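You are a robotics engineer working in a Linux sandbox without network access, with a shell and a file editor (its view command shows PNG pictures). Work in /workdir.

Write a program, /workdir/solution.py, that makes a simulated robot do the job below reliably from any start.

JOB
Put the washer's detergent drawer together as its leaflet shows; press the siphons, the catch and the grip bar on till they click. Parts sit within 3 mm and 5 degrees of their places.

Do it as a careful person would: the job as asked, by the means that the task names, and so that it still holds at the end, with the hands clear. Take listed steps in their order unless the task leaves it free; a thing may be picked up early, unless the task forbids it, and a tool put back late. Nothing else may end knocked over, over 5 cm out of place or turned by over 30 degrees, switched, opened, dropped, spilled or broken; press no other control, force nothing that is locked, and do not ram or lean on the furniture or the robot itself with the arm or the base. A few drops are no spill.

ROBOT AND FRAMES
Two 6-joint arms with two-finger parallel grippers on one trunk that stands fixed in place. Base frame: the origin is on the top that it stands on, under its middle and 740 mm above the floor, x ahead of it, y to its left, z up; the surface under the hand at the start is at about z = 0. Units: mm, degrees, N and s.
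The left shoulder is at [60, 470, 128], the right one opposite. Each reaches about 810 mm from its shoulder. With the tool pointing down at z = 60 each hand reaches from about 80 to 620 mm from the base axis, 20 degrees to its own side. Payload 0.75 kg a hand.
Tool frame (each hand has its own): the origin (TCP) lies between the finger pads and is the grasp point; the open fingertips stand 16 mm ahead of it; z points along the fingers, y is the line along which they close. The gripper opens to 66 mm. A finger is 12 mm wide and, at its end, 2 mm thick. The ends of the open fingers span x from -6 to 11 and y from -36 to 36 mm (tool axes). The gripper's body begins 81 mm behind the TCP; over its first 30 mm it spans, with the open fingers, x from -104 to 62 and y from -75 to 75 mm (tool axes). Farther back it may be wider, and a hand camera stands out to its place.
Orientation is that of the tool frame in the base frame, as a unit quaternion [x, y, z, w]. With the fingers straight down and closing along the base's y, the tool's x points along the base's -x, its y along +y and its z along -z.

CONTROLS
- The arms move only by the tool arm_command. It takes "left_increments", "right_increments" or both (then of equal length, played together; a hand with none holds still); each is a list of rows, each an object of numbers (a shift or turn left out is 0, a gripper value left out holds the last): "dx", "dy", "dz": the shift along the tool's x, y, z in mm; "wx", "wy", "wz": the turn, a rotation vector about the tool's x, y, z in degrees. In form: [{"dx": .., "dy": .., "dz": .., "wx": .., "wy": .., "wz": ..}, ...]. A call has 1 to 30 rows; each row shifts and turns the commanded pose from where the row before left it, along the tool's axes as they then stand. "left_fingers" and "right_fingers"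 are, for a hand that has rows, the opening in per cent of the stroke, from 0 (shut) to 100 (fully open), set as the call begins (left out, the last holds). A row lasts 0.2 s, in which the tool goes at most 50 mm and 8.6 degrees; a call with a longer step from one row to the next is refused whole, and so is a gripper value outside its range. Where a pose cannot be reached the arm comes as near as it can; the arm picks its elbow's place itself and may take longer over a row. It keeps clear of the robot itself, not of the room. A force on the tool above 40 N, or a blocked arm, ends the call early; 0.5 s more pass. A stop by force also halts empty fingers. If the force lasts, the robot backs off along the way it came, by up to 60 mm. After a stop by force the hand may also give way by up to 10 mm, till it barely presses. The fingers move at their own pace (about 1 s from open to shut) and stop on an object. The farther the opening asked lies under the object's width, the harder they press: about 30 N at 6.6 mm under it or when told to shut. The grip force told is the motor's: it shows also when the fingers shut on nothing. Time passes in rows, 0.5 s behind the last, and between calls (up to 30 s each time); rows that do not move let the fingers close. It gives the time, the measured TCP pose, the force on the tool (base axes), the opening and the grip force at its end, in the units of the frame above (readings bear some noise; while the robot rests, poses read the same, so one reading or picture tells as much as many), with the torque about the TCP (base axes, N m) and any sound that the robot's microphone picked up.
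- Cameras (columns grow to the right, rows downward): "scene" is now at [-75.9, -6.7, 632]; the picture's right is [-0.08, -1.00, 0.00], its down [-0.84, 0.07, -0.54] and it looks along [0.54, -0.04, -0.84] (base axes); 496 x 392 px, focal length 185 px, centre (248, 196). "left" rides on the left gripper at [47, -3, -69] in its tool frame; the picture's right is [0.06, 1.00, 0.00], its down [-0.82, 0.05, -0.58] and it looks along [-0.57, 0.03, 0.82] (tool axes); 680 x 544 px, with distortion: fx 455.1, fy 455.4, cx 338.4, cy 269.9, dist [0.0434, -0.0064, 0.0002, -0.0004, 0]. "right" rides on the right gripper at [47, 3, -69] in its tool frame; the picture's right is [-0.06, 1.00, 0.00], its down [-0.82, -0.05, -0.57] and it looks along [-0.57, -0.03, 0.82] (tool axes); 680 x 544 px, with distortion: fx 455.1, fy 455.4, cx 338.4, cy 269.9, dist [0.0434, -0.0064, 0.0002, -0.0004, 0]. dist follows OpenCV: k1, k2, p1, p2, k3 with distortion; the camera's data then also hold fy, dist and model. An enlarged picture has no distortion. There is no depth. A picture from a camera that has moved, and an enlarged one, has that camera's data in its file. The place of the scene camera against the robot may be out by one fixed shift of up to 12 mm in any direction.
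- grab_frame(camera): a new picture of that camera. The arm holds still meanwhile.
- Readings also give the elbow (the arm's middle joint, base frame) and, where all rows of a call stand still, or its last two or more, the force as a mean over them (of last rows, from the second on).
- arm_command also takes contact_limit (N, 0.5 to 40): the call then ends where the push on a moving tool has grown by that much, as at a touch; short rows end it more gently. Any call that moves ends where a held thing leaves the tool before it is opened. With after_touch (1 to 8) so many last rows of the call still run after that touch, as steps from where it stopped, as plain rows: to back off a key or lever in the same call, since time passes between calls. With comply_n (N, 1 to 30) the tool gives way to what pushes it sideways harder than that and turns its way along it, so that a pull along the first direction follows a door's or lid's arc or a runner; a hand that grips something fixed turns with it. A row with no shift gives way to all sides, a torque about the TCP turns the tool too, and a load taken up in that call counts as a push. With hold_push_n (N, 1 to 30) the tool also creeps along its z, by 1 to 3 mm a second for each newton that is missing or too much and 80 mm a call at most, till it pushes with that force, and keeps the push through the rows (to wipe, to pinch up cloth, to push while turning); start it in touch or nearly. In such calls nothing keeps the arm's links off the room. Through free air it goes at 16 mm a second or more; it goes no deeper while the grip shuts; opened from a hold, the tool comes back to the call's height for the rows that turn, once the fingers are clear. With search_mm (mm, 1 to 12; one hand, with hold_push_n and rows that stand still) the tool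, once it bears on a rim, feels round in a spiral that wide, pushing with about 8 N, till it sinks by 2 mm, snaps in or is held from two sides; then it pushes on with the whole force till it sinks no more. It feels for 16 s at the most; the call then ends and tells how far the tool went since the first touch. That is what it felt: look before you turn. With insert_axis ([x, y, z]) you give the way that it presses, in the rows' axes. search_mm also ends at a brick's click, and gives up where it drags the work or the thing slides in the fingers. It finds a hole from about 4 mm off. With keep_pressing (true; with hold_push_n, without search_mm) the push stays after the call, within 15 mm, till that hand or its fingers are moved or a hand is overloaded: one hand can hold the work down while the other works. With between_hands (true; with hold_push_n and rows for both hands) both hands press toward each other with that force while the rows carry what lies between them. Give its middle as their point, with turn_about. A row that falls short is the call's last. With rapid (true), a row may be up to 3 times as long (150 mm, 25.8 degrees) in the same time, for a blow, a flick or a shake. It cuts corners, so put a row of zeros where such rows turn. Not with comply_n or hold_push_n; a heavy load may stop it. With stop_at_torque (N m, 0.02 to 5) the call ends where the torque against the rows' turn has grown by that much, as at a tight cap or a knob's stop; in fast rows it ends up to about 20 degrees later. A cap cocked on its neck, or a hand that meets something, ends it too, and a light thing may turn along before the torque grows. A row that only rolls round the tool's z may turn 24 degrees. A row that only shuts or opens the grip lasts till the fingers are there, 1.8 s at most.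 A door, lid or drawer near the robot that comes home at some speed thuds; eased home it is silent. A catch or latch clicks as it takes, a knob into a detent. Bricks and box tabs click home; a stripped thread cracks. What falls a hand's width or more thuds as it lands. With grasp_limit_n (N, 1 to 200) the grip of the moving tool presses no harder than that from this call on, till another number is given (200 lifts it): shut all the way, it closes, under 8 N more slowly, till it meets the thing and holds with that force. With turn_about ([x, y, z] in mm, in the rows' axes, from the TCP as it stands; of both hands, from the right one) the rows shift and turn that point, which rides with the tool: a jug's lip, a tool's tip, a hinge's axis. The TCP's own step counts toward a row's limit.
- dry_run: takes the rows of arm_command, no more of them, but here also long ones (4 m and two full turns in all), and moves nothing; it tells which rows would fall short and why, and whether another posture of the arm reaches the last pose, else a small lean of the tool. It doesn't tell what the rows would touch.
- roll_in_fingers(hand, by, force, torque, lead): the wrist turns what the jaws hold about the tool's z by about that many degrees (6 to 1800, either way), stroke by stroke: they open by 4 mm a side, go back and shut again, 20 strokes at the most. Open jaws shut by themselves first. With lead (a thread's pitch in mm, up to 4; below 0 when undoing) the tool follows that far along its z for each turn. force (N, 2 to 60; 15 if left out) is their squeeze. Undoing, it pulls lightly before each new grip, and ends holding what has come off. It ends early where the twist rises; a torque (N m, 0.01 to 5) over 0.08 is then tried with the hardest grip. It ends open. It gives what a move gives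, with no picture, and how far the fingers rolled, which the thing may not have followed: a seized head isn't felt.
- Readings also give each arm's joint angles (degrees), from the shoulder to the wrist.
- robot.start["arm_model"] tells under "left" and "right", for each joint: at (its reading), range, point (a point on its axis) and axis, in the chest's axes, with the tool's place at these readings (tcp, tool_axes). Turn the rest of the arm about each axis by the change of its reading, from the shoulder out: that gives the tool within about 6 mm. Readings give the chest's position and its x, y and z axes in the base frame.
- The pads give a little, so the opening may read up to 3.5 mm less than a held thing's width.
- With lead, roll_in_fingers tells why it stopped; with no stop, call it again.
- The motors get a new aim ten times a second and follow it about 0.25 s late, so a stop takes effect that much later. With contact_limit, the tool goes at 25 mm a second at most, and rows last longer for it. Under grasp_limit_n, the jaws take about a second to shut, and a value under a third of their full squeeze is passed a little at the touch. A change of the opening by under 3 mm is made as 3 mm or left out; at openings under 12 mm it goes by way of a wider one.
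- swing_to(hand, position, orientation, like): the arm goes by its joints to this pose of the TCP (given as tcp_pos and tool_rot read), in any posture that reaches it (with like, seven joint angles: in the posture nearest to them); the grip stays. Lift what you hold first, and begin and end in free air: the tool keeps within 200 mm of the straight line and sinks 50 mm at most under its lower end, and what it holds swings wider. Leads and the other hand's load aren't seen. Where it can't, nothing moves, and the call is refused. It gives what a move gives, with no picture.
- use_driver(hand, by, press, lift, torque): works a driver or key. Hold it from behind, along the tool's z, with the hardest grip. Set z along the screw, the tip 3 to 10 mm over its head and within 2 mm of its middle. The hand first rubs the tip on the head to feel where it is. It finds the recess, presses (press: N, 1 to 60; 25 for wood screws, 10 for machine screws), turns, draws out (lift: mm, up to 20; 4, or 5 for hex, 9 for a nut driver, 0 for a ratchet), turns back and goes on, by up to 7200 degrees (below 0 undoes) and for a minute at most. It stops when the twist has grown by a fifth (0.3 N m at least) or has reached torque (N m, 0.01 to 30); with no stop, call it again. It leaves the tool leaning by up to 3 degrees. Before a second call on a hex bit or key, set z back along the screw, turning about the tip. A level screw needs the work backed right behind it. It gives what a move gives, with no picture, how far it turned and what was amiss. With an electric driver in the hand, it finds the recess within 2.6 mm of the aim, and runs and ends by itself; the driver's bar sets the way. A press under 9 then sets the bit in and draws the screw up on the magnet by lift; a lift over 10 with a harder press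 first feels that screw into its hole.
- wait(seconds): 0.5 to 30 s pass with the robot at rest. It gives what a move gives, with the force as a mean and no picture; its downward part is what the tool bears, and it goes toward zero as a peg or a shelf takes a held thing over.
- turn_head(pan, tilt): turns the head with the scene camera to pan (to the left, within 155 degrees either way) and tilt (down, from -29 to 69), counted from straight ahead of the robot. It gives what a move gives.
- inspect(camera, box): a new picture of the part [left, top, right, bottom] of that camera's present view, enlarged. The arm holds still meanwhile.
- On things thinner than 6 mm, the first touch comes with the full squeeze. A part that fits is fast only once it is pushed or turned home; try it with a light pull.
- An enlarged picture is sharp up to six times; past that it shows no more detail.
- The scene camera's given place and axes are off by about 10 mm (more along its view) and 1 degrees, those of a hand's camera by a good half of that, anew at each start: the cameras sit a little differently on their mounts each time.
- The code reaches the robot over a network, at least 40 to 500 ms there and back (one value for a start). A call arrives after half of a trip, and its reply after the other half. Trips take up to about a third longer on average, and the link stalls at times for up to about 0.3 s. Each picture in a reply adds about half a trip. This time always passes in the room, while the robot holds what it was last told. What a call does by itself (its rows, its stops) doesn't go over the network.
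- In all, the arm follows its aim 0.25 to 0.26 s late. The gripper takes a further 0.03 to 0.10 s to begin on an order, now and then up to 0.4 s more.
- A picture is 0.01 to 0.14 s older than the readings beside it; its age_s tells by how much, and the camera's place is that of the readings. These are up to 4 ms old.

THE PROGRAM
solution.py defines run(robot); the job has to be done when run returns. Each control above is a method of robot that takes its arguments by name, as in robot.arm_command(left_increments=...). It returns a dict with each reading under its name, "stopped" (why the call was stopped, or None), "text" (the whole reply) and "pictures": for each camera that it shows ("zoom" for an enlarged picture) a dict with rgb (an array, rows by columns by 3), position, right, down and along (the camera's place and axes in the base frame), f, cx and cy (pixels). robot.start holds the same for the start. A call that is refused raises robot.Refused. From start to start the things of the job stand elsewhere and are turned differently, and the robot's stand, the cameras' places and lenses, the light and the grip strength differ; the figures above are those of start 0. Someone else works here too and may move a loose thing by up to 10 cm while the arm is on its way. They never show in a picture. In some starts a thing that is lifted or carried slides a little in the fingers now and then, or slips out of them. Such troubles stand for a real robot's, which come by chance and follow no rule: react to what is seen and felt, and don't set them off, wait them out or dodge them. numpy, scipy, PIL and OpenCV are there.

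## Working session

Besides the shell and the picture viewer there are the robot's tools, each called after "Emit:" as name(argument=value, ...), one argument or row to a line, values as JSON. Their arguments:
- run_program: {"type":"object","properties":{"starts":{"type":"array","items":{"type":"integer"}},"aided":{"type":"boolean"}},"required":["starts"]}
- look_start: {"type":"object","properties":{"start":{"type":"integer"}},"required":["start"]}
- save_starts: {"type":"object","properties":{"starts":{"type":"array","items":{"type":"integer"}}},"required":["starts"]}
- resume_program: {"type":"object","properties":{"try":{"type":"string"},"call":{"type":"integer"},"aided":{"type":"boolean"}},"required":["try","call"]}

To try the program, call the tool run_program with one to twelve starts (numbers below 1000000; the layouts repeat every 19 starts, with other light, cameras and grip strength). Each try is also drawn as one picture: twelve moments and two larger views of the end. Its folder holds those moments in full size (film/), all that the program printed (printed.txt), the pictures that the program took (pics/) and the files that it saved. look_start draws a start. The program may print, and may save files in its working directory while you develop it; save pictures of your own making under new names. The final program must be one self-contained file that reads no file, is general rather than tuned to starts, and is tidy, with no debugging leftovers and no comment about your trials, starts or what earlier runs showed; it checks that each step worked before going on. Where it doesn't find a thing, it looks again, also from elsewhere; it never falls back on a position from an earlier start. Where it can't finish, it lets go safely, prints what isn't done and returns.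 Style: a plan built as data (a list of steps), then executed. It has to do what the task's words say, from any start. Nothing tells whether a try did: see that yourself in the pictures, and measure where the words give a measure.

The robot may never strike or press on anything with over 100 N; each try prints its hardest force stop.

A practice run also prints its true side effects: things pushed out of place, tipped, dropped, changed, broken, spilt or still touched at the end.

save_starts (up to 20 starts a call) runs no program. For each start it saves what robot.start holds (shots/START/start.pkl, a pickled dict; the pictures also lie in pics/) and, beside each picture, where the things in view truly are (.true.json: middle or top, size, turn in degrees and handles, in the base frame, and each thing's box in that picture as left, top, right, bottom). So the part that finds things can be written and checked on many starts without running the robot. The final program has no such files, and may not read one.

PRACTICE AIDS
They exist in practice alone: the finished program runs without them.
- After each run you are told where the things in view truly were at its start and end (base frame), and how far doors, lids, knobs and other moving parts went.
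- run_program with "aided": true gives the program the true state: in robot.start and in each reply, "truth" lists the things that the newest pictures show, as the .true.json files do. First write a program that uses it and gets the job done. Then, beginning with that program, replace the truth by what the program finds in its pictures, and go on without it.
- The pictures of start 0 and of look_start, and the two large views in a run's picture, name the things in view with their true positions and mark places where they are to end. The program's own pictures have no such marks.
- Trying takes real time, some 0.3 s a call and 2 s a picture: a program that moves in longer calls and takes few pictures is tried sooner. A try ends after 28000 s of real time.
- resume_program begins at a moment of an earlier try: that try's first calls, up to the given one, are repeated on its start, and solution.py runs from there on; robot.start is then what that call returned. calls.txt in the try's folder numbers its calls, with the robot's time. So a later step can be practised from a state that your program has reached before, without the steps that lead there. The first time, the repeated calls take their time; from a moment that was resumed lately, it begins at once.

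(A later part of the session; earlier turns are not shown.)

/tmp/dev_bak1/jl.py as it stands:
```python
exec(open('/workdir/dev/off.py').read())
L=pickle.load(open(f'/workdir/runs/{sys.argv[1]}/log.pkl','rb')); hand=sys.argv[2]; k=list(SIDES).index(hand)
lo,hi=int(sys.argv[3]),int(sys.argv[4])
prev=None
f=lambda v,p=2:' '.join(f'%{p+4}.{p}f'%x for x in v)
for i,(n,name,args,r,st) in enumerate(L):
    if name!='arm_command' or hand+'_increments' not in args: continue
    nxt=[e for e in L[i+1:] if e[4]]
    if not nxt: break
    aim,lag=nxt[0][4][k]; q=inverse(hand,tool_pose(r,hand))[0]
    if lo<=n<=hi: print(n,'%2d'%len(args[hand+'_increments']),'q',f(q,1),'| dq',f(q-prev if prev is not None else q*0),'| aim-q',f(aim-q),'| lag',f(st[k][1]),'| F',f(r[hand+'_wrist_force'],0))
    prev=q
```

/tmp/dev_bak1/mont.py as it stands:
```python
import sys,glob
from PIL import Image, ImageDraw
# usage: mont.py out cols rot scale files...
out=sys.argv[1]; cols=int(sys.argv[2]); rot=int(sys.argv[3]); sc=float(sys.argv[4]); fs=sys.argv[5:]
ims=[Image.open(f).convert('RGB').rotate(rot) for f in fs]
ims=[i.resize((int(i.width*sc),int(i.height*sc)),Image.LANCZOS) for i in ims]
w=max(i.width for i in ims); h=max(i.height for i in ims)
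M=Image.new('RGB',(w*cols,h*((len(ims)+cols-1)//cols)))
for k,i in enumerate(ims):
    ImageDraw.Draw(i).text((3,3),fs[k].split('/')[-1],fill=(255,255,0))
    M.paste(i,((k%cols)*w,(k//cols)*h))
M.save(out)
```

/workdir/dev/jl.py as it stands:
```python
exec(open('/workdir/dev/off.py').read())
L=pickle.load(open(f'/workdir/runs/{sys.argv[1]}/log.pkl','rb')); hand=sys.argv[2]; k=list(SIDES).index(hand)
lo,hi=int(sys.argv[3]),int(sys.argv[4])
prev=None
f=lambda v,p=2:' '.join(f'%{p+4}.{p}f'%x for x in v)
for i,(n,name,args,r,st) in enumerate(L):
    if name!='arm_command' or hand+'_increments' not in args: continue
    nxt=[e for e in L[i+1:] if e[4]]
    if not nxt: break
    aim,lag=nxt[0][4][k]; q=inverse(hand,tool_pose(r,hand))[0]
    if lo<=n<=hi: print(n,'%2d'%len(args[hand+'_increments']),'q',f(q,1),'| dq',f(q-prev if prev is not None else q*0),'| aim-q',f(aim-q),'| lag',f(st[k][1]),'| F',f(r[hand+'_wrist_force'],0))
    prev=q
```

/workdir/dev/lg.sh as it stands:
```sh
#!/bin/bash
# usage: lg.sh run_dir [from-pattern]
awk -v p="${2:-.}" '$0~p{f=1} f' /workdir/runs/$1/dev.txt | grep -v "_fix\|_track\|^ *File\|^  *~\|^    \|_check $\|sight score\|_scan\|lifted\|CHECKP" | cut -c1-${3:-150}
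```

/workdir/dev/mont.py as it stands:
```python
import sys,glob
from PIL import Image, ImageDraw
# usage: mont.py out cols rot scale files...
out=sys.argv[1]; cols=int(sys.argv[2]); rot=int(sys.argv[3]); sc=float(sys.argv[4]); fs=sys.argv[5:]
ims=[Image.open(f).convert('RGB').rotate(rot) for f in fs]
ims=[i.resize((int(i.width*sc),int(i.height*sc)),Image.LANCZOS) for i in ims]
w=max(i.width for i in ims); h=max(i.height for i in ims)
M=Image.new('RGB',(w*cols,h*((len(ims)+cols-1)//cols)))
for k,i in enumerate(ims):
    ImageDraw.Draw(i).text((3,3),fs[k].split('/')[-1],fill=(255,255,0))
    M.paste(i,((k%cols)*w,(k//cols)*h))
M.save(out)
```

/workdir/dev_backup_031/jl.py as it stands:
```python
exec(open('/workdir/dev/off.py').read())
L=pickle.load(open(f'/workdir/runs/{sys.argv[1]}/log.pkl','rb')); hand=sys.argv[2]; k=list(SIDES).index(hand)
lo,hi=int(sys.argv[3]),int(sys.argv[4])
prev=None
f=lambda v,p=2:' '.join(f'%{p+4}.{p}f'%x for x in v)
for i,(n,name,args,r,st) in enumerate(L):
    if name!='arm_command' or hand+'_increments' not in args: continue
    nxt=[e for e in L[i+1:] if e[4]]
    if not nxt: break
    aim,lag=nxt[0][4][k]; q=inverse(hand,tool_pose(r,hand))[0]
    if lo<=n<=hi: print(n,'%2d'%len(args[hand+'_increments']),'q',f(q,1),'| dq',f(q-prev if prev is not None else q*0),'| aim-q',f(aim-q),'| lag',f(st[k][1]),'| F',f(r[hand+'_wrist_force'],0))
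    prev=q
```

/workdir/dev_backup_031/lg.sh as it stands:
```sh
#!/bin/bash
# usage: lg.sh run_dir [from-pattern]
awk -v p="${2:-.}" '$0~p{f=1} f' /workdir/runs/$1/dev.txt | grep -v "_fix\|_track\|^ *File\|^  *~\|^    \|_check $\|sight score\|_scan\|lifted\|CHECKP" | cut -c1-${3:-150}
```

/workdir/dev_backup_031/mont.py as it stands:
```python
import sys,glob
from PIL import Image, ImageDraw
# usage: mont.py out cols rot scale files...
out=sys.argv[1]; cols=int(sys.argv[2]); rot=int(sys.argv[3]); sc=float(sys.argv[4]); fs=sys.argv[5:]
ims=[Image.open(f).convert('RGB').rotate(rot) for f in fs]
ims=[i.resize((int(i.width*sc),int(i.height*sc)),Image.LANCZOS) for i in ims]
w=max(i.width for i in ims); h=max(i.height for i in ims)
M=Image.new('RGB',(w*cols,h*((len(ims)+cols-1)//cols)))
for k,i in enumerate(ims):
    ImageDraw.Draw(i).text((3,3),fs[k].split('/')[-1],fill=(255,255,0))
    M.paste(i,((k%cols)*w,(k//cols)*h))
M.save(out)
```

View /tmp/m.png

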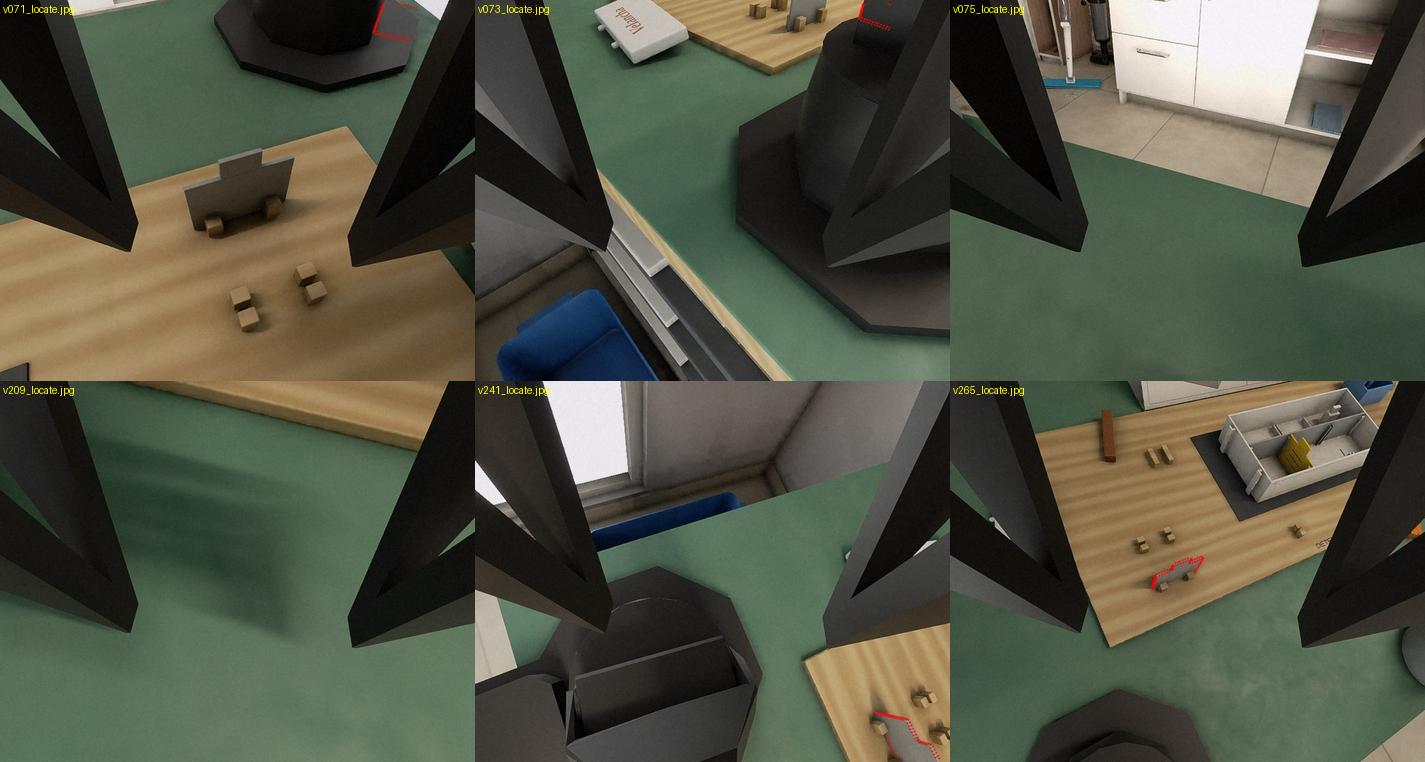

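```bash
cd /workdir; python3 dev/jl.py 034_start34 left 130 146; python3 - <<'E'
import pickle,glob
L=pickle.load(open('/workdir/runs/034_start34/log.pkl','rb'))
for e in L:
    if e[0] in (137,138,140):
        print(e[0],e[1],{k:(len(v) if isinstance(v,list) else v) for k,v in e[2].items()}); print(e[3]['text']); print(e[3].keys())
for f in sorted(glob.glob('/workdir/runs/034*/log.pkl')):
    L=pickle.load(open(f,'rb')); print(f)
    for e in L:
        for l in e[3].get('text','').split('\n'):
            if 'reach' in l or 'short' in l or 'itself' in l: print('  ',e[0],l[:230])
E
```

```text
130  7 q  58.8  31.8  70.3  -8.0  74.3 -116.3 | dq   0.47  -0.89  -1.95   0.13   3.55  -0.00 | aim-q  -0.09  -2.61  -0.89   0.08   0.16  -0.29 | lag  -0.08  -1.10  -0.35   0.07  -0.18  -0.15 | F    2   -2   -5
131  6 q  59.2  30.8  66.9  -7.7  79.4 -116.3 | dq   0.37  -1.00  -3.40   0.25   5.14  -0.09 | aim-q   0.15  -2.61  -1.17  -0.04   0.39  -0.27 | lag  -0.08  -1.10  -0.35   0.07  -0.18  -0.15 | F    0   -0   -5
132  4 q  59.4  30.7  66.5  -7.7  79.9 -116.5 | dq   0.18  -0.12  -0.46  -0.04   0.43  -0.11 | aim-q  -0.04  -2.49  -0.70   0.00  -0.04  -0.16 | lag  -0.05  -1.29  -0.50   0.03  -0.05  -0.17 | F    0   -0   -4
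135 12 q  36.0  -6.2 117.5  -1.5  66.2 -164.2 | dq -23.36 -36.91  51.00   6.27 -13.63 -47.70 | aim-q  -0.06  -1.75  -0.09   0.18  -0.03  -0.13 | lag  -0.05  -1.29  -0.50   0.03  -0.05  -0.17 | F    6   -6   -1
137 22 q -49.5 -22.2 136.1   3.9  68.2 -152.1 | dq -85.52 -15.94  18.61   5.34   1.95  12.04 | aim-q   0.19  -1.11   0.08   0.04   0.04   0.61 | lag  -0.02  -1.17  -0.47   0.05  -0.00  -0.14 | F    6    4   -1
138 22 q -99.6 -30.9 147.4   6.8  68.9 -143.9 | dq -50.12  -8.70  11.35   2.90   0.73   8.17 | aim-q -34.80  -7.18   7.64   2.35   1.13   5.35 | lag   0.08  -0.90  -0.40   0.02  -0.03   0.06 | F   -0    7   -0
140 27 q  78.5 -19.0 141.4  15.1  58.8 -89.5 | dq 178.08  11.89  -6.02   8.31 -10.11  54.49 | aim-q -43.10   6.73  -6.85  -0.68  -3.15  -2.79 | lag  -0.37  -1.35   0.05   0.47   0.28   0.51 | F    0    6    1
142 30 q  90.7 -36.5 113.1   5.8 118.4  17.6 | dq  12.19 -17.50 -28.35  -9.26  59.64 107.06 | aim-q -55.29  24.24  21.50   8.58 -62.79 -109.85 | lag  -0.82  -0.90  -0.40   0.11  -0.17   0.06 | F   -2   -2   -6
143  5 q  89.1 -37.0 111.7   5.5 120.7  21.4 | dq  -1.57  -0.51  -1.32  -0.30   2.25   3.81 | aim-q -44.81   2.80  -1.85  -3.18  -4.77  -5.12 | lag  -0.82  -0.90  -0.40   0.11  -0.17   0.06 | F   -1   -1   -4
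145 18 q 110.2  -3.6  81.8   0.5 117.9   0.4 | dq  21.14  33.40 -29.96  -5.04  -2.78 -21.01 | aim-q -43.95   2.70  -3.85  -3.78  -1.72  -4.03 | lag  -1.27  -0.45  -0.74  -0.34  -0.62  -0.39 | F    2    7   -6
137 arm_command {'left_increments': 22}
time_s: 328.8
left_tcp_pos: [205.6, 621.1, 107.4]
left_tool_rot: [0.772, 0.635, -0.012, 0.034]
left_wrist_force: [5.5, 4.5, -0.6]
left_mean force: [5.61, 5.24, -0.45]
left_moment: [0.11, -0.01, -0.05]
left_finger_gap: 65.8
left_grip_force: 0.0
left_joint angles: [-49.4, -22.1, 0.0, 136.1, 3.8, 68.0, -152.1]
left_elbow: [21.9, 425.9, 428.0]
right_tcp_pos: [423.2, -79.8, 172.7]
right_tool_rot: [0.865, -0.477, -0.141, -0.066]
right_wrist_force: [0.1, -0.5, 0.4]
right_mean force: [0.07, 0.01, 0.33]
right_moment: [0.0, 0.0, -0.05]
right_finger_gap: 65.5
right_grip_force: 0.0
right_joint angles: [40.5, 36.5, 0.0, 47.9, 17.8, 94.0, -80.4]
right_elbow: [232.0, -323.1, 334.0]
left joints allow a turn about the tool's z of: [20.0, -320.0]
chest position: [0.0, 0.0, 128.0]
chest axes: [[1.0, 0.0, 0.0], [0.0, 1.0, 0.0], [0.0, 0.0, 1.0]]
dict_keys(['stopped', 'text', 'time_s', 'left_tcp_pos', 'left_tool_rot', 'left_wrist_force', 'left_mean force', 'left_moment', 'left_finger_gap', 'left_grip_force', 'left_joint angles', 'left_elbow', 'right_tcp_pos', 'right_tool_rot', 'right_wrist_force', 'right_mean force', 'right_moment', 'right_finger_gap', 'right_grip_force', 'right_joint angles', 'right_elbow', "left joints allow a turn about the tool's z of", 'chest position', 'chest axes'])
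138 arm_command {'left_increments': 22}
time_s: 332.0
left_tcp_pos: [57.1, 619.0, 84.2]
left_tool_rot: [0.354, 0.932, -0.012, 0.071]
left_wrist_force: [-0.3, 7.2, -0.2]
left_moment: [0.04, 0.08, -0.03]
left_finger_gap: 65.8
left_grip_force: 0.0
left_joint angles: [-99.6, -30.8, 0.0, 147.4, 6.7, 68.8, -143.9]
left_elbow: [77.0, 369.0, 415.9]
left hand out of reach, approached as far as the arm can: row 12 (row 12: the arm would meet the robot's body; short by 12.0 mm and 6.0 degrees)
right_tcp_pos: [423.2, -79.8, 172.6]
right_tool_rot: [0.865, -0.477, -0.141, -0.066]
right_wrist_force: [0.2, -0.1, 0.7]
right_moment: [0.01, 0.0, 0.01]
right_finger_gap: 65.5
right_grip_force: 0.1
right_joint angles: [40.5, 36.5, 0.0, 47.9, 17.8, 94.0, -80.4]
right_elbow: [232.0, -323.1, 334.0]
left joints allow a turn about the tool's z of: [30.0, 0.0]
chest position: [0.0, 0.0, 128.0]
chest axes: [[1.0, 0.0, 0.0], [0.0, 1.0, 0.0], [0.0, 0.0, 1.0]]
dict_keys(['stopped', 'text', 'time_s', 'left_tcp_pos', 'left_tool_rot', 'left_wrist_force', 'left_moment', 'left_finger_gap', 'left_grip_force', 'left_joint angles', 'left_elbow', 'left hand out of reach, approached as far as the arm can', 'right_tcp_pos', 'right_tool_rot', 'right_wrist_force', 'right_moment', 'right_finger_gap', 'right_grip_force', 'right_joint angles', 'right_elbow', "left joints allow a turn about the tool's z of", 'chest position', 'chest axes'])
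140 arm_command {'left_increments': 27}
time_s: 341.3
left_tcp_pos: [58.6, 254.2, 75.3]
left_tool_rot: [0.978, 0.173, -0.112, 0.0]
left_wrist_force: [0.4, 6.2, 1.0]
left_mean force: [-0.61, 6.49, 0.55]
left_moment: [0.24, -0.02, -0.14]
left_finger_gap: 65.8
left_grip_force: 0.1
left_joint angles: [78.4, -18.9, 0.0, 141.3, 15.1, 58.8, -89.5]
left_elbow: [51.9, 510.0, 431.0]
right_tcp_pos: [423.2, -79.8, 172.4]
right_tool_rot: [0.865, -0.477, -0.141, -0.065]
right_wrist_force: [-0.1, 0.1, 0.6]
right_mean force: [0.11, 0.07, 0.04]
right_moment: [0.01, 0.01, 0.02]
right_finger_gap: 65.5
right_grip_force: 0.0
right_joint angles: [40.5, 36.5, 0.0, 47.9, 17.8, 94.0, -80.4]
right_elbow: [232.0, -323.1, 334.0]
left joints allow a turn about the tool's z of: [80.0, -260.0]
chest position: [0.0, 0.0, 128.0]
chest axes: [[1.0, 0.0, 0.0], [0.0, 1.0, 0.0], [0.0, 0.0, 1.0]]
dict_keys(['stopped', 'text', 'time_s', 'left_tcp_pos', 'left_tool_rot', 'left_wrist_force', 'left_mean force', 'left_moment', 'left_finger_gap', 'left_grip_force', 'left_joint angles', 'left_elbow', 'right_tcp_pos', 'right_tool_rot', 'right_wrist_force', 'right_mean force', 'right_moment', 'right_finger_gap', 'right_grip_force', 'right_joint angles', 'right_elbow', "left joints allow a turn about the tool's z of", 'chest position', 'chest axes'])
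/workdir/runs/034_start22/log.pkl
/workdir/runs/034_start23/log.pkl
/workdir/runs/034_start25/log.pkl
/workdir/runs/034_start27/log.pkl
/workdir/runs/034_start34/log.pkl
   138 left hand out of reach, approached as far as the arm can: row 12 (row 12: the arm would meet the robot's body; short by 12.0 mm and 6.0 degrees)
   148 left hand out of reach, approached as far as the arm can: row 5 (row 5: joint 1 at its end (1 is at the shoulder); short by 15.0 mm and 2.0 degrees)
   149 left hand out of reach, approached as far as the arm can: row 1 (row 1: joint 1 at its end (1 is at the shoulder); short by 33.0 mm and 5.0 degrees)
   154 left hand out of reach, approached as far as the arm can: row 8 (row 8: joint 1 at its end (1 is at the shoulder); short by 33.0 mm and 5.0 degrees)
   155 left hand out of reach, approached as far as the arm can: row 1 (row 1: joint 1 at its end (1 is at the shoulder); short by 25.0 mm and 3.0 degrees)
   157 left hand out of reach, approached as far as the arm can: row 19 (row 19: joint 5 at its end (1 is at the shoulder); short by 20.0 mm and 5.0 degrees)
   158 left hand out of reach, approached as far as the arm can: row 8 (row 8: joint 1 at its end (1 is at the shoulder); short by 32.0 mm and 5.0 degrees)
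   159 left hand out of reach, approached as far as the arm can: row 9 (row 9: joint 5 at its end (1 is at the shoulder); short by 9.0 mm and 1.0 degrees)
   161 left hand out of reach, approached as far as the arm can: row 9 (row 9: joint 1 at its end (1 is at the shoulder); short by 33.0 mm and 5.0 degrees)
   162 left hand out of reach, approached as far as the arm can: row 1 (row 1: joint 1 at its end (1 is at the shoulder); short by 16.0 mm and 4.0 degrees)
   165 left hand out of reach, approached as far as the arm can: row 15 (row 15: joint 1 at its end (1 is at the shoulder); short by 5.0 mm and 1.0 degrees)
   168 left hand out of reach, approached as far as the arm can: row 1 (row 1: joint 1 at its end (1 is at the shoulder); short by 21.0 mm and 4.0 degrees)
   169 left hand out of reach, approached as far as the arm can: row 1 (row 1: joint 1 at its end (1 is at the shoulder); short by 20.0 mm and 4.0 degrees)
   170 left hand out of reach, approached as far as the arm can: row 7 (row 7: joint 5 at its end (1 is at the shoulder); short by 7.0 mm and 1.0 degrees)
   171 left hand out of reach, approached as far as the arm can: row 7 (row 7: joint 1 at its end (1 is at the shoulder); short by 22.0 mm and 2.0 degrees)
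   174 left hand out of reach, approached as far as the arm can: row 5 (row 5: joint 1 at its end (1 is at the shoulder); short by 16.0 mm and 1.0 degrees)
   176 left hand out of reach, approached as far as the arm can: row 4 (row 4: joint 1, 5 at its end (1 is at the shoulder); short by 3.0 mm and 0.0 degrees)
   177 left hand out of reach, approached as far as the arm can: row 1 (row 1: joint 1, 5 at its end (1 is at the shoulder); short by 21.0 mm and 2.0 degrees)
   178 left hand out of reach, approached as far as the arm can: row 1 (row 1: joint 1, 5 at its end (1 is at the shoulder); short by 17.0 mm and 2.0 degrees)
   179 left hand out of reach, approached as far as the arm can: row 13 (row 13: the arm would meet the robot's body; short by 7.0 mm and 1.0 degrees)
   183 left hand out of reach, approached as far as the arm can: row 15 (row 15: joint 1 at its end (1 is at the shoulder); short by 25.0 mm and 3.0 degrees)
   184 left hand out of reach, approached as far as the arm can: row 1 (row 1: joint 1 at its end (1 is at the shoulder); short by 36.0 mm and 6.0 degrees)
   185 left hand out of reach, approached as far as the arm can: row 13 (row 13: the arm would meet the robot's body; short by 21.0 mm and 3.0 degrees)
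   186 left hand out of reach, approached as far as the arm can: row 13 (row 13: joint 1 at its end (1 is at the shoulder); short by 16.0 mm and 2.0 degrees)
   189 left hand out of reach, approached as far as the arm can: row 4 (row 4: joint 1 at its end (1 is at the shoulder); short by 28.0 mm and 4.0 degrees)
   190 left hand out of reach, approached as far as the arm can: row 1 (row 1: joint 1 at its end (1 is at the shoulder); short by 27.0 mm and 4.0 degrees)
   191 left hand out of reach, approached as far as the arm can: row 1 (row 1: joint 1 at its end (1 is at the shoulder); short by 31.0 mm and 2.0 degrees)
   196 left hand out of reach, approached as far as the arm can: row 14 (row 14: joint 1 at its end (1 is at the shoulder); short by 20.0 mm and 3.0 degrees)
   197 left hand out of reach, approached as far as the arm can: row 1 (row 1: joint 1 at its end (1 is at the shoulder); short by 22.0 mm and 5.0 degrees)
   219 left hand out of reach, approached as far as the arm can: row 4 (row 4: joint 1 at its end (1 is at the shoulder); short by 11.0 mm and 2.0 degrees)
   226 left hand out of reach, approached as far as the arm can: row 12 (row 12: joint 1 at its end (1 is at the shoulder); short by 7.0 mm and 1.0 degrees)
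   227 left hand out of reach, approached as far as the arm can: row 1 (row 1: joint 1 at its end (1 is at the shoulder); short by 38.0 mm and 5.0 degrees)
   229 left hand out of reach, approached as far as the arm can: row 1 (row 1: joint 1 at its end (1 is at the shoulder); short by 34.0 mm and 5.0 degrees)
   235 left hand out of reach, approached as far as the arm can: row 8 (row 8: joint 1 at its end (1 is at the shoulder); short by 15.0 mm and 2.0 degrees)
   236 left hand out of reach, approached as far as the arm can: row 1 (row 1: joint 1 at its end (1 is at the shoulder); short by 33.0 mm and 6.0 degrees)
   241 left hand out of reach, approached as far as the arm can: row 4 (row 4: joint 1 at its end (1 is at the shoulder); short by 23.0 mm and 5.0 degrees)
   242 left hand out of reach, approached as far as the arm can: row 1 (row 1: joint 1 at its end (1 is at the shoulder); short by 19.0 mm and 4.0 degrees)
   244 left hand out of reach, approached as far as the arm can: row 16 (row 16: the arm would meet the robot's body; short by 10.0 mm and 2.0 degrees)
   255 left hand out of reach, approached as far as the arm can: row 1 (row 1: the arm would meet the robot's body; short by 26.0 mm and 4.0 degrees)
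   256 left hand out of reach, approached as far as the arm can: row 1 (row 1: the arm would meet the robot's body; short by 17.0 mm and 4.0 degrees)
   258 left hand out of reach, approached as far as the arm can: row 2 (row 2: joint 1 at its end (1 is at the shoulder); short by 11.0 mm and 4.0 degrees)
   259 left hand out of reach, approached as far as the arm can: row 1 (row 1: joint 1 at its end (1 is at the shoulder); short by 17.0 mm and 4.0 degrees)
   261 left hand out of reach, approached as far as the arm can: row 10 (row 10: joint 1 at its end (1 is at the shoulder); short by 20.0 mm and 4.0 degrees)
   264 left hand out of reach, approached as far as the arm can: row 8 (row 8: joint 1 at its end (1 is at the shoulder); short by 24.0 mm and 4.0 degrees)
   265 left hand out of reach, approached as far as the arm can: row 1 (row 1: joint 1 at its end (1 is at the shoulder); short by 27.0 mm and 5.0 degrees)
   266 left hand out of reach, approached as far as the arm can: row 1 (row 1: joint 1 at its end (1 is at the shoulder); short by 30.0 mm and 5.0 degrees)
   268 left hand out of reach, approached as far as the arm can: row 4 (row 4: joint 1 at its end (1 is at the shoulder); short by 7.0 mm and 1.0 degrees)
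   289 left hand out of reach, approached as far as the arm can: row 1 (row 1: joint 1 at its end (1 is at the shoulder); short by 34.0 mm and 6.0 degrees)
   290 left hand out of reach, approached as far as the arm can: row 1 (row 1: joint 1 at its end (1 is at the shoulder); short by 10.0 mm and 0.0 degrees)
   291 left hand out of reach, approached as far as the arm can: row 8 (row 8: joint 1 at its end (1 is at the shoulder); short by 19.0 mm and 0.0 degrees)
   296 left hand out of reach, approached as far as the arm can: row 5 (row 5: joint 1 at its end (1 is at the shoulder); short by 8.0 mm and 1.0 degrees)
   297 left hand out of reach, approached as far as the arm can: row 3 (row 3: joint 1 at its end (1 is at the shoulder); short by 29.0 mm and 3.0 degrees)
   299 left hand out of reach, approached as far as the arm can: row 15 (row 15: joint 1 at its end (1 is at the shoulder); short by 3.0 mm and 0.0 degrees)
   300 left hand out of reach, approached as far as the arm can: row 6 (row 6: joint 1 at its end (1 is at the shoulder); short by 16.0 mm and 2.0 degrees)
   302 left hand out of reach, approached as far as the arm can: row 8 (row 8: joint 1 at its end (1 is at the shoulder); short by 28.0 mm and 1.0 degrees)
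   307 left hand out of reach, approached as far as the arm can: row 6 (row 6: joint 1 at its end (1 is at the shoulder); short by 18.0 mm and 1.0 degrees)
   309 left hand out of reach, approached as far as the arm can: row 5 (row 5: joint 1 at its end (1 is at the shoulder); short by 25.0 mm and 2.0 degrees)
   312 left hand out of reach, approached as far as the arm can: row 5 (row 5: joint 1 at its end (1 is at the shoulder); short by 32.0 mm and 3.0 degrees)
   313 left hand out of reach, approached as far as the arm can: row 4 (row 4: joint 1 at its end (1 is at the shoulder); short by 25.0 mm and 3.0 degrees)
   315 left hand out of reach, approached as far as the arm can: row 7 (row 7: joint 1 at its end (1 is at the shoulder); short by 3.0 mm and 0.0 degrees)
   318 left hand out of reach, approached as far as the arm can: row 6 (row 6: joint 1 at its end (1 is at the shoulder); short by 15.0 mm and 1.0 degrees)
   319 left hand out of reach, approached as far as the arm can: row 5 (row 5: joint 1 at its end (1 is at the shoulder); short by 18.0 mm and 3.0 degrees)
   321 left hand out of reach, approached as far as the arm can: row 7 (row 7: joint 1 at its end (1 is at the shoulder); short by 19.0 mm and 2.0 degrees)
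   322 left hand out of reach, approached as far as the arm can: row 1 (row 1: joint 1 at its end (1 is at the shoulder); short by 17.0 mm and 3.0 degrees)
   324 left hand out of reach, approached as far as the arm can: row 12 (row 12: joint 1 at its end (1 is at the shoulder); short by 8.0 mm and 1.0 degrees)
   327 left hand out of reach, approached as far as the arm can: row 3 (row 3: joint 1 at its end (1 is at the shoulder); short by 5.0 mm and 1.0 degrees)
   328 left hand out of reach, approached as far as the arm can: row 2 (row 2: joint 1 at its end (1 is at the shoulder); short by 9.0 mm and 1.0 degrees)
   329 left hand out of reach, approached as far as the arm can: row 12 (row 12: joint 1 at its end (1 is at the shoulder); short by 8.0 mm and 1.0 degrees)
   331 left hand out of reach, approached as far as the arm can: row 3 (row 3: joint 1 at its end (1 is at the shoulder); short by 9.0 mm and 1.0 degrees)
   332 left hand out of reach, approached as far as the arm can: row 1 (row 1: joint 1 at its end (1 is at the shoulder); short by 21.0 mm and 1.0 degrees)
   334 left hand out of reach, approached as far as the arm can: row 10 (row 10: joint 5 at its end (1 is at the shoulder); short by 20.0 mm and 1.0 degrees)
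   337 left hand out of reach, approached as far as the arm can: row 12 (row 12: the arm is stretched; short by 27.0 mm and 2.0 degrees)
   341 left hand out of reach, approached as far as the arm can: row 1 (row 1: the arm is stretched; short by 21.0 mm and 3.0 degrees)
   343 left hand out of reach, approached as far as the arm can: row 2 (row 2: the arm is stretched; short by 33.0 mm and 1.0 degrees)
   344 left hand out of reach, approached as far as the arm can: row 1 (row 1: the arm is stretched; short by 25.0 mm and 3.0 degrees)
   346 left hand out of reach, approached as far as the arm can: row 7 (row 7: the arm is stretched; short by 29.0 mm and 2.0 degrees)
   351 left hand out of reach, approached as far as the arm can: row 5 (row 5: the arm is stretched; short by 18.0 mm and 1.0 degrees)
   352 left hand out of reach, approached as far as the arm can: row 1 (row 1: the arm is stretched; short by 42.0 mm and 4.0 degrees)
   354 left hand out of reach, approached as far as the arm can: row 13 (row 13: joint 1, 2 at its end (1 is at the shoulder); short by 14.0 mm and 1.0 degrees)
   355 left hand out of reach, approached as far as the arm can: row 4 (row 4: joint 1 at its end (1 is at the shoulder); short by 24.0 mm and 1.0 degrees)
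   359 left hand out of reach, approached as far as the arm can: row 6 (row 6: joint 2 at its end (1 is at the shoulder); short by 11.0 mm and 1.0 degrees)
   381 left hand out of reach, approached as far as the arm can: row 22 (row 22: joint 5 at its end (1 is at the shoulder); short by 3.0 mm and 1.0 degrees)
   385 left hand out of reach, approached as far as the arm can: row 3 (row 3: joint 5 at its end (1 is at the shoulder); short by 12.0 mm and 1.0 degrees)
   389 left hand out of reach, approached as far as the arm can: row 1 (row 1: joint 5 at its end (1 is at the shoulder); short by 35.0 mm and 2.0 degrees)
   393 left hand out of reach, approached as far as the arm can: row 1 (row 1: joint 5 at its end (1 is at the shoulder); short by 28.0 mm and 5.0 degrees)
   394 left hand out of reach, approached as far as the arm can: row 30 (row 30: joint 5 at its end (1 is at the shoulder); short by 9.0 mm and 2.0 degrees)
   395 left hand out of reach, approached as far as the arm can: row 2 (row 2: joint 5 at its end (1 is at the shoulder); short by 5.0 mm and 1.0 degrees)
   416 left hand out of reach, approached as far as the arm can: row 9 (row 9: joint 5 at its end (1 is at the shoulder); short by 7.0 mm and 2.0 degrees)
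   418 left hand out of reach, approached as far as the arm can: row 1 (row 1: joint 5 at its end (1 is at the shoulder); short by 8.0 mm and 3.0 degrees)
   421 left hand out of reach, approached as far as the arm can: row 10 (row 10: joint 5 at its end (1 is at the shoulder); short by 36.0 mm and 7.0 degrees)
   425 left hand out of reach, approached as far as the arm can: row 18 (row 18: joint 1, 5 at its end (1 is at the shoulder); short by 18.0 mm and 3.0 degrees)
   426 left hand out of reach, approached as far as the arm can: row 1 (row 1: joint 1, 5 at its end (1 is at the shoulder); short by 25.0 mm and 4.0 degrees)
   427 left hand out of reach, approached as far as the arm can: row 10 (row 10: joint 1 at its end (1 is at the shoulder); short by 3.0 mm and 0.0 degrees)
   429 left hand out of reach, approached as far as the arm can: row 2 (row 2: joint 5 at its end (1 is at the shoulder); short by 10.0 mm and 2.0 degrees)
   430 left hand out of reach, approached as far as the arm can: row 1 (row 1: joint 5 at its end (1 is at the shoulder); short by 25.0 mm and 2.0 degrees)
   431 left hand out of reach, approached as far as the arm can: row 2 (row 2: joint 5 at its end (1 is at the shoulder); short by 9.0 mm and 1.0 degrees)
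   433 left hand out of reach, approached as far as the arm can: row 1 (row 1: joint 5 at its end (1 is at the shoulder); short by 44.0 mm and 1.0 degrees)
   434 left hand out of reach, approached as far as the arm can: row 1 (row 1: joint 5 at its end (1 is at the shoulder); short by 35.0 mm and 4.0 degrees)
   435 left hand out of reach, approached as far as the arm can: row 2 (row 2: joint 5 at its end (1 is at the shoulder); short by 13.0 mm and 1.0 degrees)
   437 left hand out of reach, approached as far as the arm can: row 7 (row 7: joint 5 at its end (1 is at the shoulder); short by 28.0 mm and 2.0 degrees)
   442 left hand out of reach, approached as far as the arm can: row 2 (row 2: joint 6 at its end (1 is at the shoulder); short by 8.0 mm and 3.0 degrees)
   444 left hand out of reach, approached as far as the arm can: row 2 (row 2: joint 6 at its end (1 is at the shoulder); short by 37.0 mm and 5.0 degrees)
   445 left hand out of reach, approached as far as the arm can: row 1 (row 1: joint 6 at its end (1 is at the shoulder); short by 14.0 mm and 1.0 degrees)
   447 left hand out of reach, approached as far as the arm can: row 12 (row 12: joint 6 at its end (1 is at the shoulder); short by 23.0 mm and 2.0 degrees)
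   451 left hand out of reach, approached as far as the arm can: row 19 (row 19: joint 2 at its end (1 is at the shoulder); short by 26.0 mm and 2.0 degrees)
   452 left hand out of reach, approached as far as the arm can: row 1 (row 1: joint 2 at its end (1 is at the shoulder); short by 22.0 mm and 2.0 degrees)
   455 left hand out of reach, approached as far as the arm can: row 16 (row 16: joint 2 at its end (1 is at the shoulder); short by 19.0 mm and 2.0 degrees)
   461 left hand out of reach, approached as far as the arm can: row 25 (row 25: joint 5 at its end (1 is at the shoulder); short by 4.0 mm and 2.0 degrees)
   464 left hand out of reach, approached as far as the arm can: row 1 (row 1: joint 5 at its end (1 is at the shoulder); short by 23.0 mm and 5.0 degrees)
   466 left hand out of reach, approached as far as the arm can: row 1 (row 1: joint 5 at its end (1 is at the shoulder); short by 30.0 mm and 6.0 degrees)
   470 left hand out of reach, approached as far as the arm can: row 1 (row 1: joint 5 at its end (1 is at the shoulder); short by 10.0 mm and 3.0 degrees)
   475 left hand out of reach, approached as far as the arm can: row 1 (row 1: joint 5 at its end (1 is at the shoulder); short by 18.0 mm and 4.0 degrees)
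   477 left hand out of reach, approached as far as the arm can: row 1 (row 1: joint 5 at its end (1 is at the shoulder); short by 31.0 mm and 5.0 degrees)
   480 left hand out of reach, approached as far as the arm can: row 1 (row 1: joint 5 at its end (1 is at the shoulder); short by 9.0 mm and 4.0 degrees)
   485 left hand out of reach, approached as far as the arm can: row 1 (row 1: joint 5 at its end (1 is at the shoulder); short by 17.0 mm and 4.0 degrees)
   487 left hand out of reach, approached as far as the arm can: row 1 (row 1: joint 5 at its end (1 is at the shoulder); short by 32.0 mm and 5.0 degrees)
   490 left hand out of reach, approached as far as the arm can: row 1 (row 1: joint 5 at its end (1 is at the shoulder); short by 10.0 mm and 4.0 degrees)
   495 left hand out of reach, approached as far as the arm can: row 1 (row 1: joint 5 at its end (1 is at the shoulder); short by 11.0 mm and 3.0 degrees)
/workdir/runs/034_start37/log.pkl
```

```bash
cd /workdir; dev/lg.sh 034_start27 "STEP grip" 200 | head -70; cd runs/034_start27; python3 ../../dev/mont.py /tmp/m.png 3 0 0.7 v246* v248* v250* v252* v254* v256*
```

```text
[518 1187s] STEP grip bar
[520 1192s] v242_locate score=0.20 moved=[-1.56 -0.22 0.23 0.04 -0.04 0.19] at=[3.93 315.2 14.6] tilt=1.84
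[525 1208s] v246_locate score=0.50 moved=[0.95 -0.32 1.13 -0.78 6.0 0.90] at=[40.6 371.1 18.6] tilt=1.77
[529 1217s] v250_locate score=0.85 moved=[0.63 -0.51 -0.37 -0.06 4.03 1.46] at=[41.0 372.5 15.0] tilt=2.49
[531 1223s] v252_locate score=0.65 moved=[-1.91 -0.79 1.18 -1.19 0.03 -0.96] at=[39.1 371.7 16.1] tilt=1.58
[533 1226s] v254_locate score=0.44 moved=[-0.44 -2.07 -0.73 -12.7 13.0 0.72] at=[38.7 369.6 15.4] tilt=16.61
[537 1237s] v258_locate score=0.50 moved=[0.51 -0.84 1.05 -2.69 6.4 0.43] at=[40.4 371.1 17.9] tilt=1.41
[541 1248s] v262_locate score=0.47 moved=[0.70 -2.38 2.78 -8.4 12.7 0.44] at=[40.9 370.1 18.8] tilt=9.83
[541 1248s] SETBACK why=the grip bar can't be made out
[567 1317s] v282_locate score=0.49 moved=[0.34 -0.58 1.16 -1.39 7.1 0.96] at=[40.3 371.2 18.0] tilt=1.72
[571 1329s] v286_locate score=0.50 moved=[1.21 -0.00 0.28 -0.97 6.1 0.87] at=[40.6 371.1 18.4] tilt=1.50
[575 1340s] v290_locate score=0.50 moved=[1.20 -0.27 1.23 -0.38 5.9 0.79] at=[40.8 371.0 18.8] tilt=1.43
[579 1351s] v294_locate score=0.52 moved=[0.28 -1.06 1.45 -2.71 6.3 0.38] at=[40.3 371.1 17.9] tilt=1.38
[583 1363s] v298_locate score=0.52 moved=[0.13 -1.13 1.38 -2.99 6.7 0.42] at=[40.3 371.2 17.7] tilt=1.85
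[587 1374s] v302_locate score=0.51 moved=[0.64 -0.86 1.76 -2.16 6.5 0.36] at=[40.6 371.1 18.4] tilt=1.72
[591 1385s] v306_locate score=0.49 moved=[-2.97 -0.53 -0.69 -8.5 16.2 0.16] at=[37.3 372.1 15.1] tilt=12.15
[591 1385s] SETBACK why=the grip bar can't be made out
[616 1448s] v326_locate score=0.48 moved=[0.63 0.05 -0.10 -1.01 6.4 0.96] at=[40.2 371.2 17.7] tilt=1.71
[620 1459s] v330_locate score=0.52 moved=[0.33 -0.93 1.15 -2.63 6.1 0.50] at=[40.3 371.1 17.8] tilt=1.58
[624 1470s] v334_locate score=0.52 moved=[-0.11 -1.49 0.91 -5.1 8.6 0.55] at=[40.0 370.8 17.2] tilt=4.84
[628 1482s] v338_locate score=0.55 moved=[-2.05 0.47 -1.99 -3.42 7.8 0.54] at=[38.0 372.6 14.7] tilt=2.81
[632 1493s] v342_locate score=0.49 moved=[2.40 -3.10 4.79 -6.7 8.0 0.64] at=[42.7 369.5 20.5] tilt=5.21
[636 1504s] v346_locate score=0.49 moved=[1.11 -0.48 1.18 -1.20 6.5 0.78] at=[40.7 371.0 18.7] tilt=1.73
[640 1515s] v350_locate score=0.49 moved=[-4.56 0.85 -3.39 -6.9 13.1 0.31] at=[35.6 373.3 12.7] tilt=9.54
[640 1515s] SETBACK why=the grip bar can't be made out
[663 1571s] v370_locate score=0.50 moved=[1.12 0.12 0.42 -0.59 6.2 0.85] at=[40.6 371.1 18.5] tilt=1.79
[667 1582s] v374_locate score=0.51 moved=[0.31 -1.07 1.25 -2.80 6.6 0.42] at=[40.3 371.1 17.8] tilt=1.63
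[671 1594s] v378_locate score=0.49 moved=[1.04 -0.02 0.56 -0.88 6.2 0.83] at=[40.6 371.1 18.5] tilt=1.66
[675 1605s] v382_locate score=0.51 moved=[0.32 -1.15 1.45 -2.55 6.2 0.52] at=[40.4 371.1 17.8] tilt=1.71
[679 1616s] v386_locate score=0.51 moved=[0.41 -0.48 0.91 -2.31 6.6 0.35] at=[40.3 371.2 18.0] tilt=1.83
[683 1628s] v390_locate score=0.50 moved=[-3.27 1.40 -2.63 -5.1 12.0 0.34] at=[36.6 373.2 14.3] tilt=7.84
[687 1639s] v394_locate score=0.47 moved=[0.34 -1.68 1.17 -5.9 10.8 0.96] at=[40.4 370.2 17.9] tilt=6.91
[687 1639s] SETBACK why=the grip bar can't be made out
[712 1702s] v414_locate score=0.51 moved=[0.50 -0.56 0.59 -1.75 6.6 0.86] at=[40.3 371.2 17.8] tilt=1.59
[716 1713s] v418_locate score=0.56 moved=[-1.46 -0.71 -2.13 -5.4 7.4 0.89] at=[38.6 371.4 14.4] tilt=4.03
[720 1722s] v422_locate score=0.86 moved=[0.87 1.30 -1.46 -0.48 3.11 0.81] at=[41.3 374.1 14.0] tilt=2.72
[722 1728s] v424_locate score=0.64 moved=[-2.21 -2.44 2.20 -0.75 0.65 -0.30] at=[39.0 371.7 16.2] tilt=1.73
[724 1731s] v426_locate score=0.49 moved=[-3.63 2.46 -2.78 -4.07 9.3 -0.54] at=[35.4 374.1 13.5] tilt=8.47
[728 1740s] v430_locate score=0.86 moved=[0.74 0.96 -1.20 -1.26 4.00 0.47] at=[41.1 373.9 14.3] tilt=2.46
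[730 1746s] v432_locate score=0.66 moved=[-1.88 -2.33 2.09 -0.68 0.76 -0.17] at=[39.2 371.6 16.3] tilt=1.45
[730 1746s] plan part=grip bar hand=left final=True leans=(1.45 0.17) width=16 joints=[49.2 17.0 92.1 0.30 70.7 -128.9]
[734 1763s] v434_pregrasp score=0.89 all=0.70 colour=0.93 n=86 moved=[0.81 0.27 0.10 -0.17 0.08 -0.20] arm=[-0.11 0.20 0.32]
[739 1774s] gripped gap=15.20 width=16 miss=[0.25 -0.60 -0.68 -0.11 -0.46 0.10] after=[0.49 -0.80 -0.68 -0.01 -0.52 0.26]
[747 1793s]   at miss=[-0.74 1.86 -23.0 -0.22 -0.88 -21.5] pressed=5.56 force=0.00
[747 1793s] v437_host score=0.72 moved=[0.01 0.04 -0.08 -0.08 0.05 0.01]
[747 1793s] v438_host score=0.72 moved=[0.01 0.04 -0.08 -0.08 0.05 0.01]
[751 1798s]   at miss=[-0.47 0.27 -11.6 -0.45 0.15 -11.2] pressed=8.04 force=0.00
[754 1805s]   at miss=[0.26 0.32 -9.6 0.34 0.01 -7.3] pressed=8.43 force=7.30
[757 1813s] widetrack score=0.62 before=0.63 moved=[-0.08 -0.37 0.47 -1.23 5.9 0.21]
[757 1813s]   at miss=[0.13 0.19 -10.9 0.72 0.21 -0.63] pressed=8.77 force=9.70
[760 1820s]   at miss=[0.04 1.19 -11.2 0.73 1.23 -0.06] pressed=11.59 force=16.10
[763 1827s]   at miss=[-0.24 0.85 -11.0 0.42 0.99 -0.07] pressed=14.71 force=14.50
[766 1834s]   at miss=[-0.75 -1.15 -10.0 -0.55 1.05 -0.14] pressed=17.94 force=18.00
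[769 1842s]   at miss=[-0.92 -1.01 -9.9 -0.70 0.99 -0.08] pressed=21.13 force=20.90
[772 1849s]   at miss=[-0.89 -1.11 -9.9 -0.59 0.41 0.00] pressed=20.62 force=19.00
[775 1856s]   at miss=[-1.23 -0.97 -9.7 -0.89 0.16 -0.01] pressed=20.46 force=19.40
[778 1863s]   at miss=[-0.02 0.01 -0.30 -0.01 0.01 -1.37] pressed=16.40 force=16.10
[780 1869s] SOUND heard: snap
[780 1869s] push n=9 force=(6.20 -5.30 19.60) at=[2.73 144.3 85.0] gap=15.20
[781 1871s] push n=16 force=(6.90 -5.90 27.60) at=[2.82 144.3 84.2] gap=15.50
[789 1883s] v459_check score=0.72 off=[0.11 0.17 -0.31 -0.41 -0.01 0.04]
```

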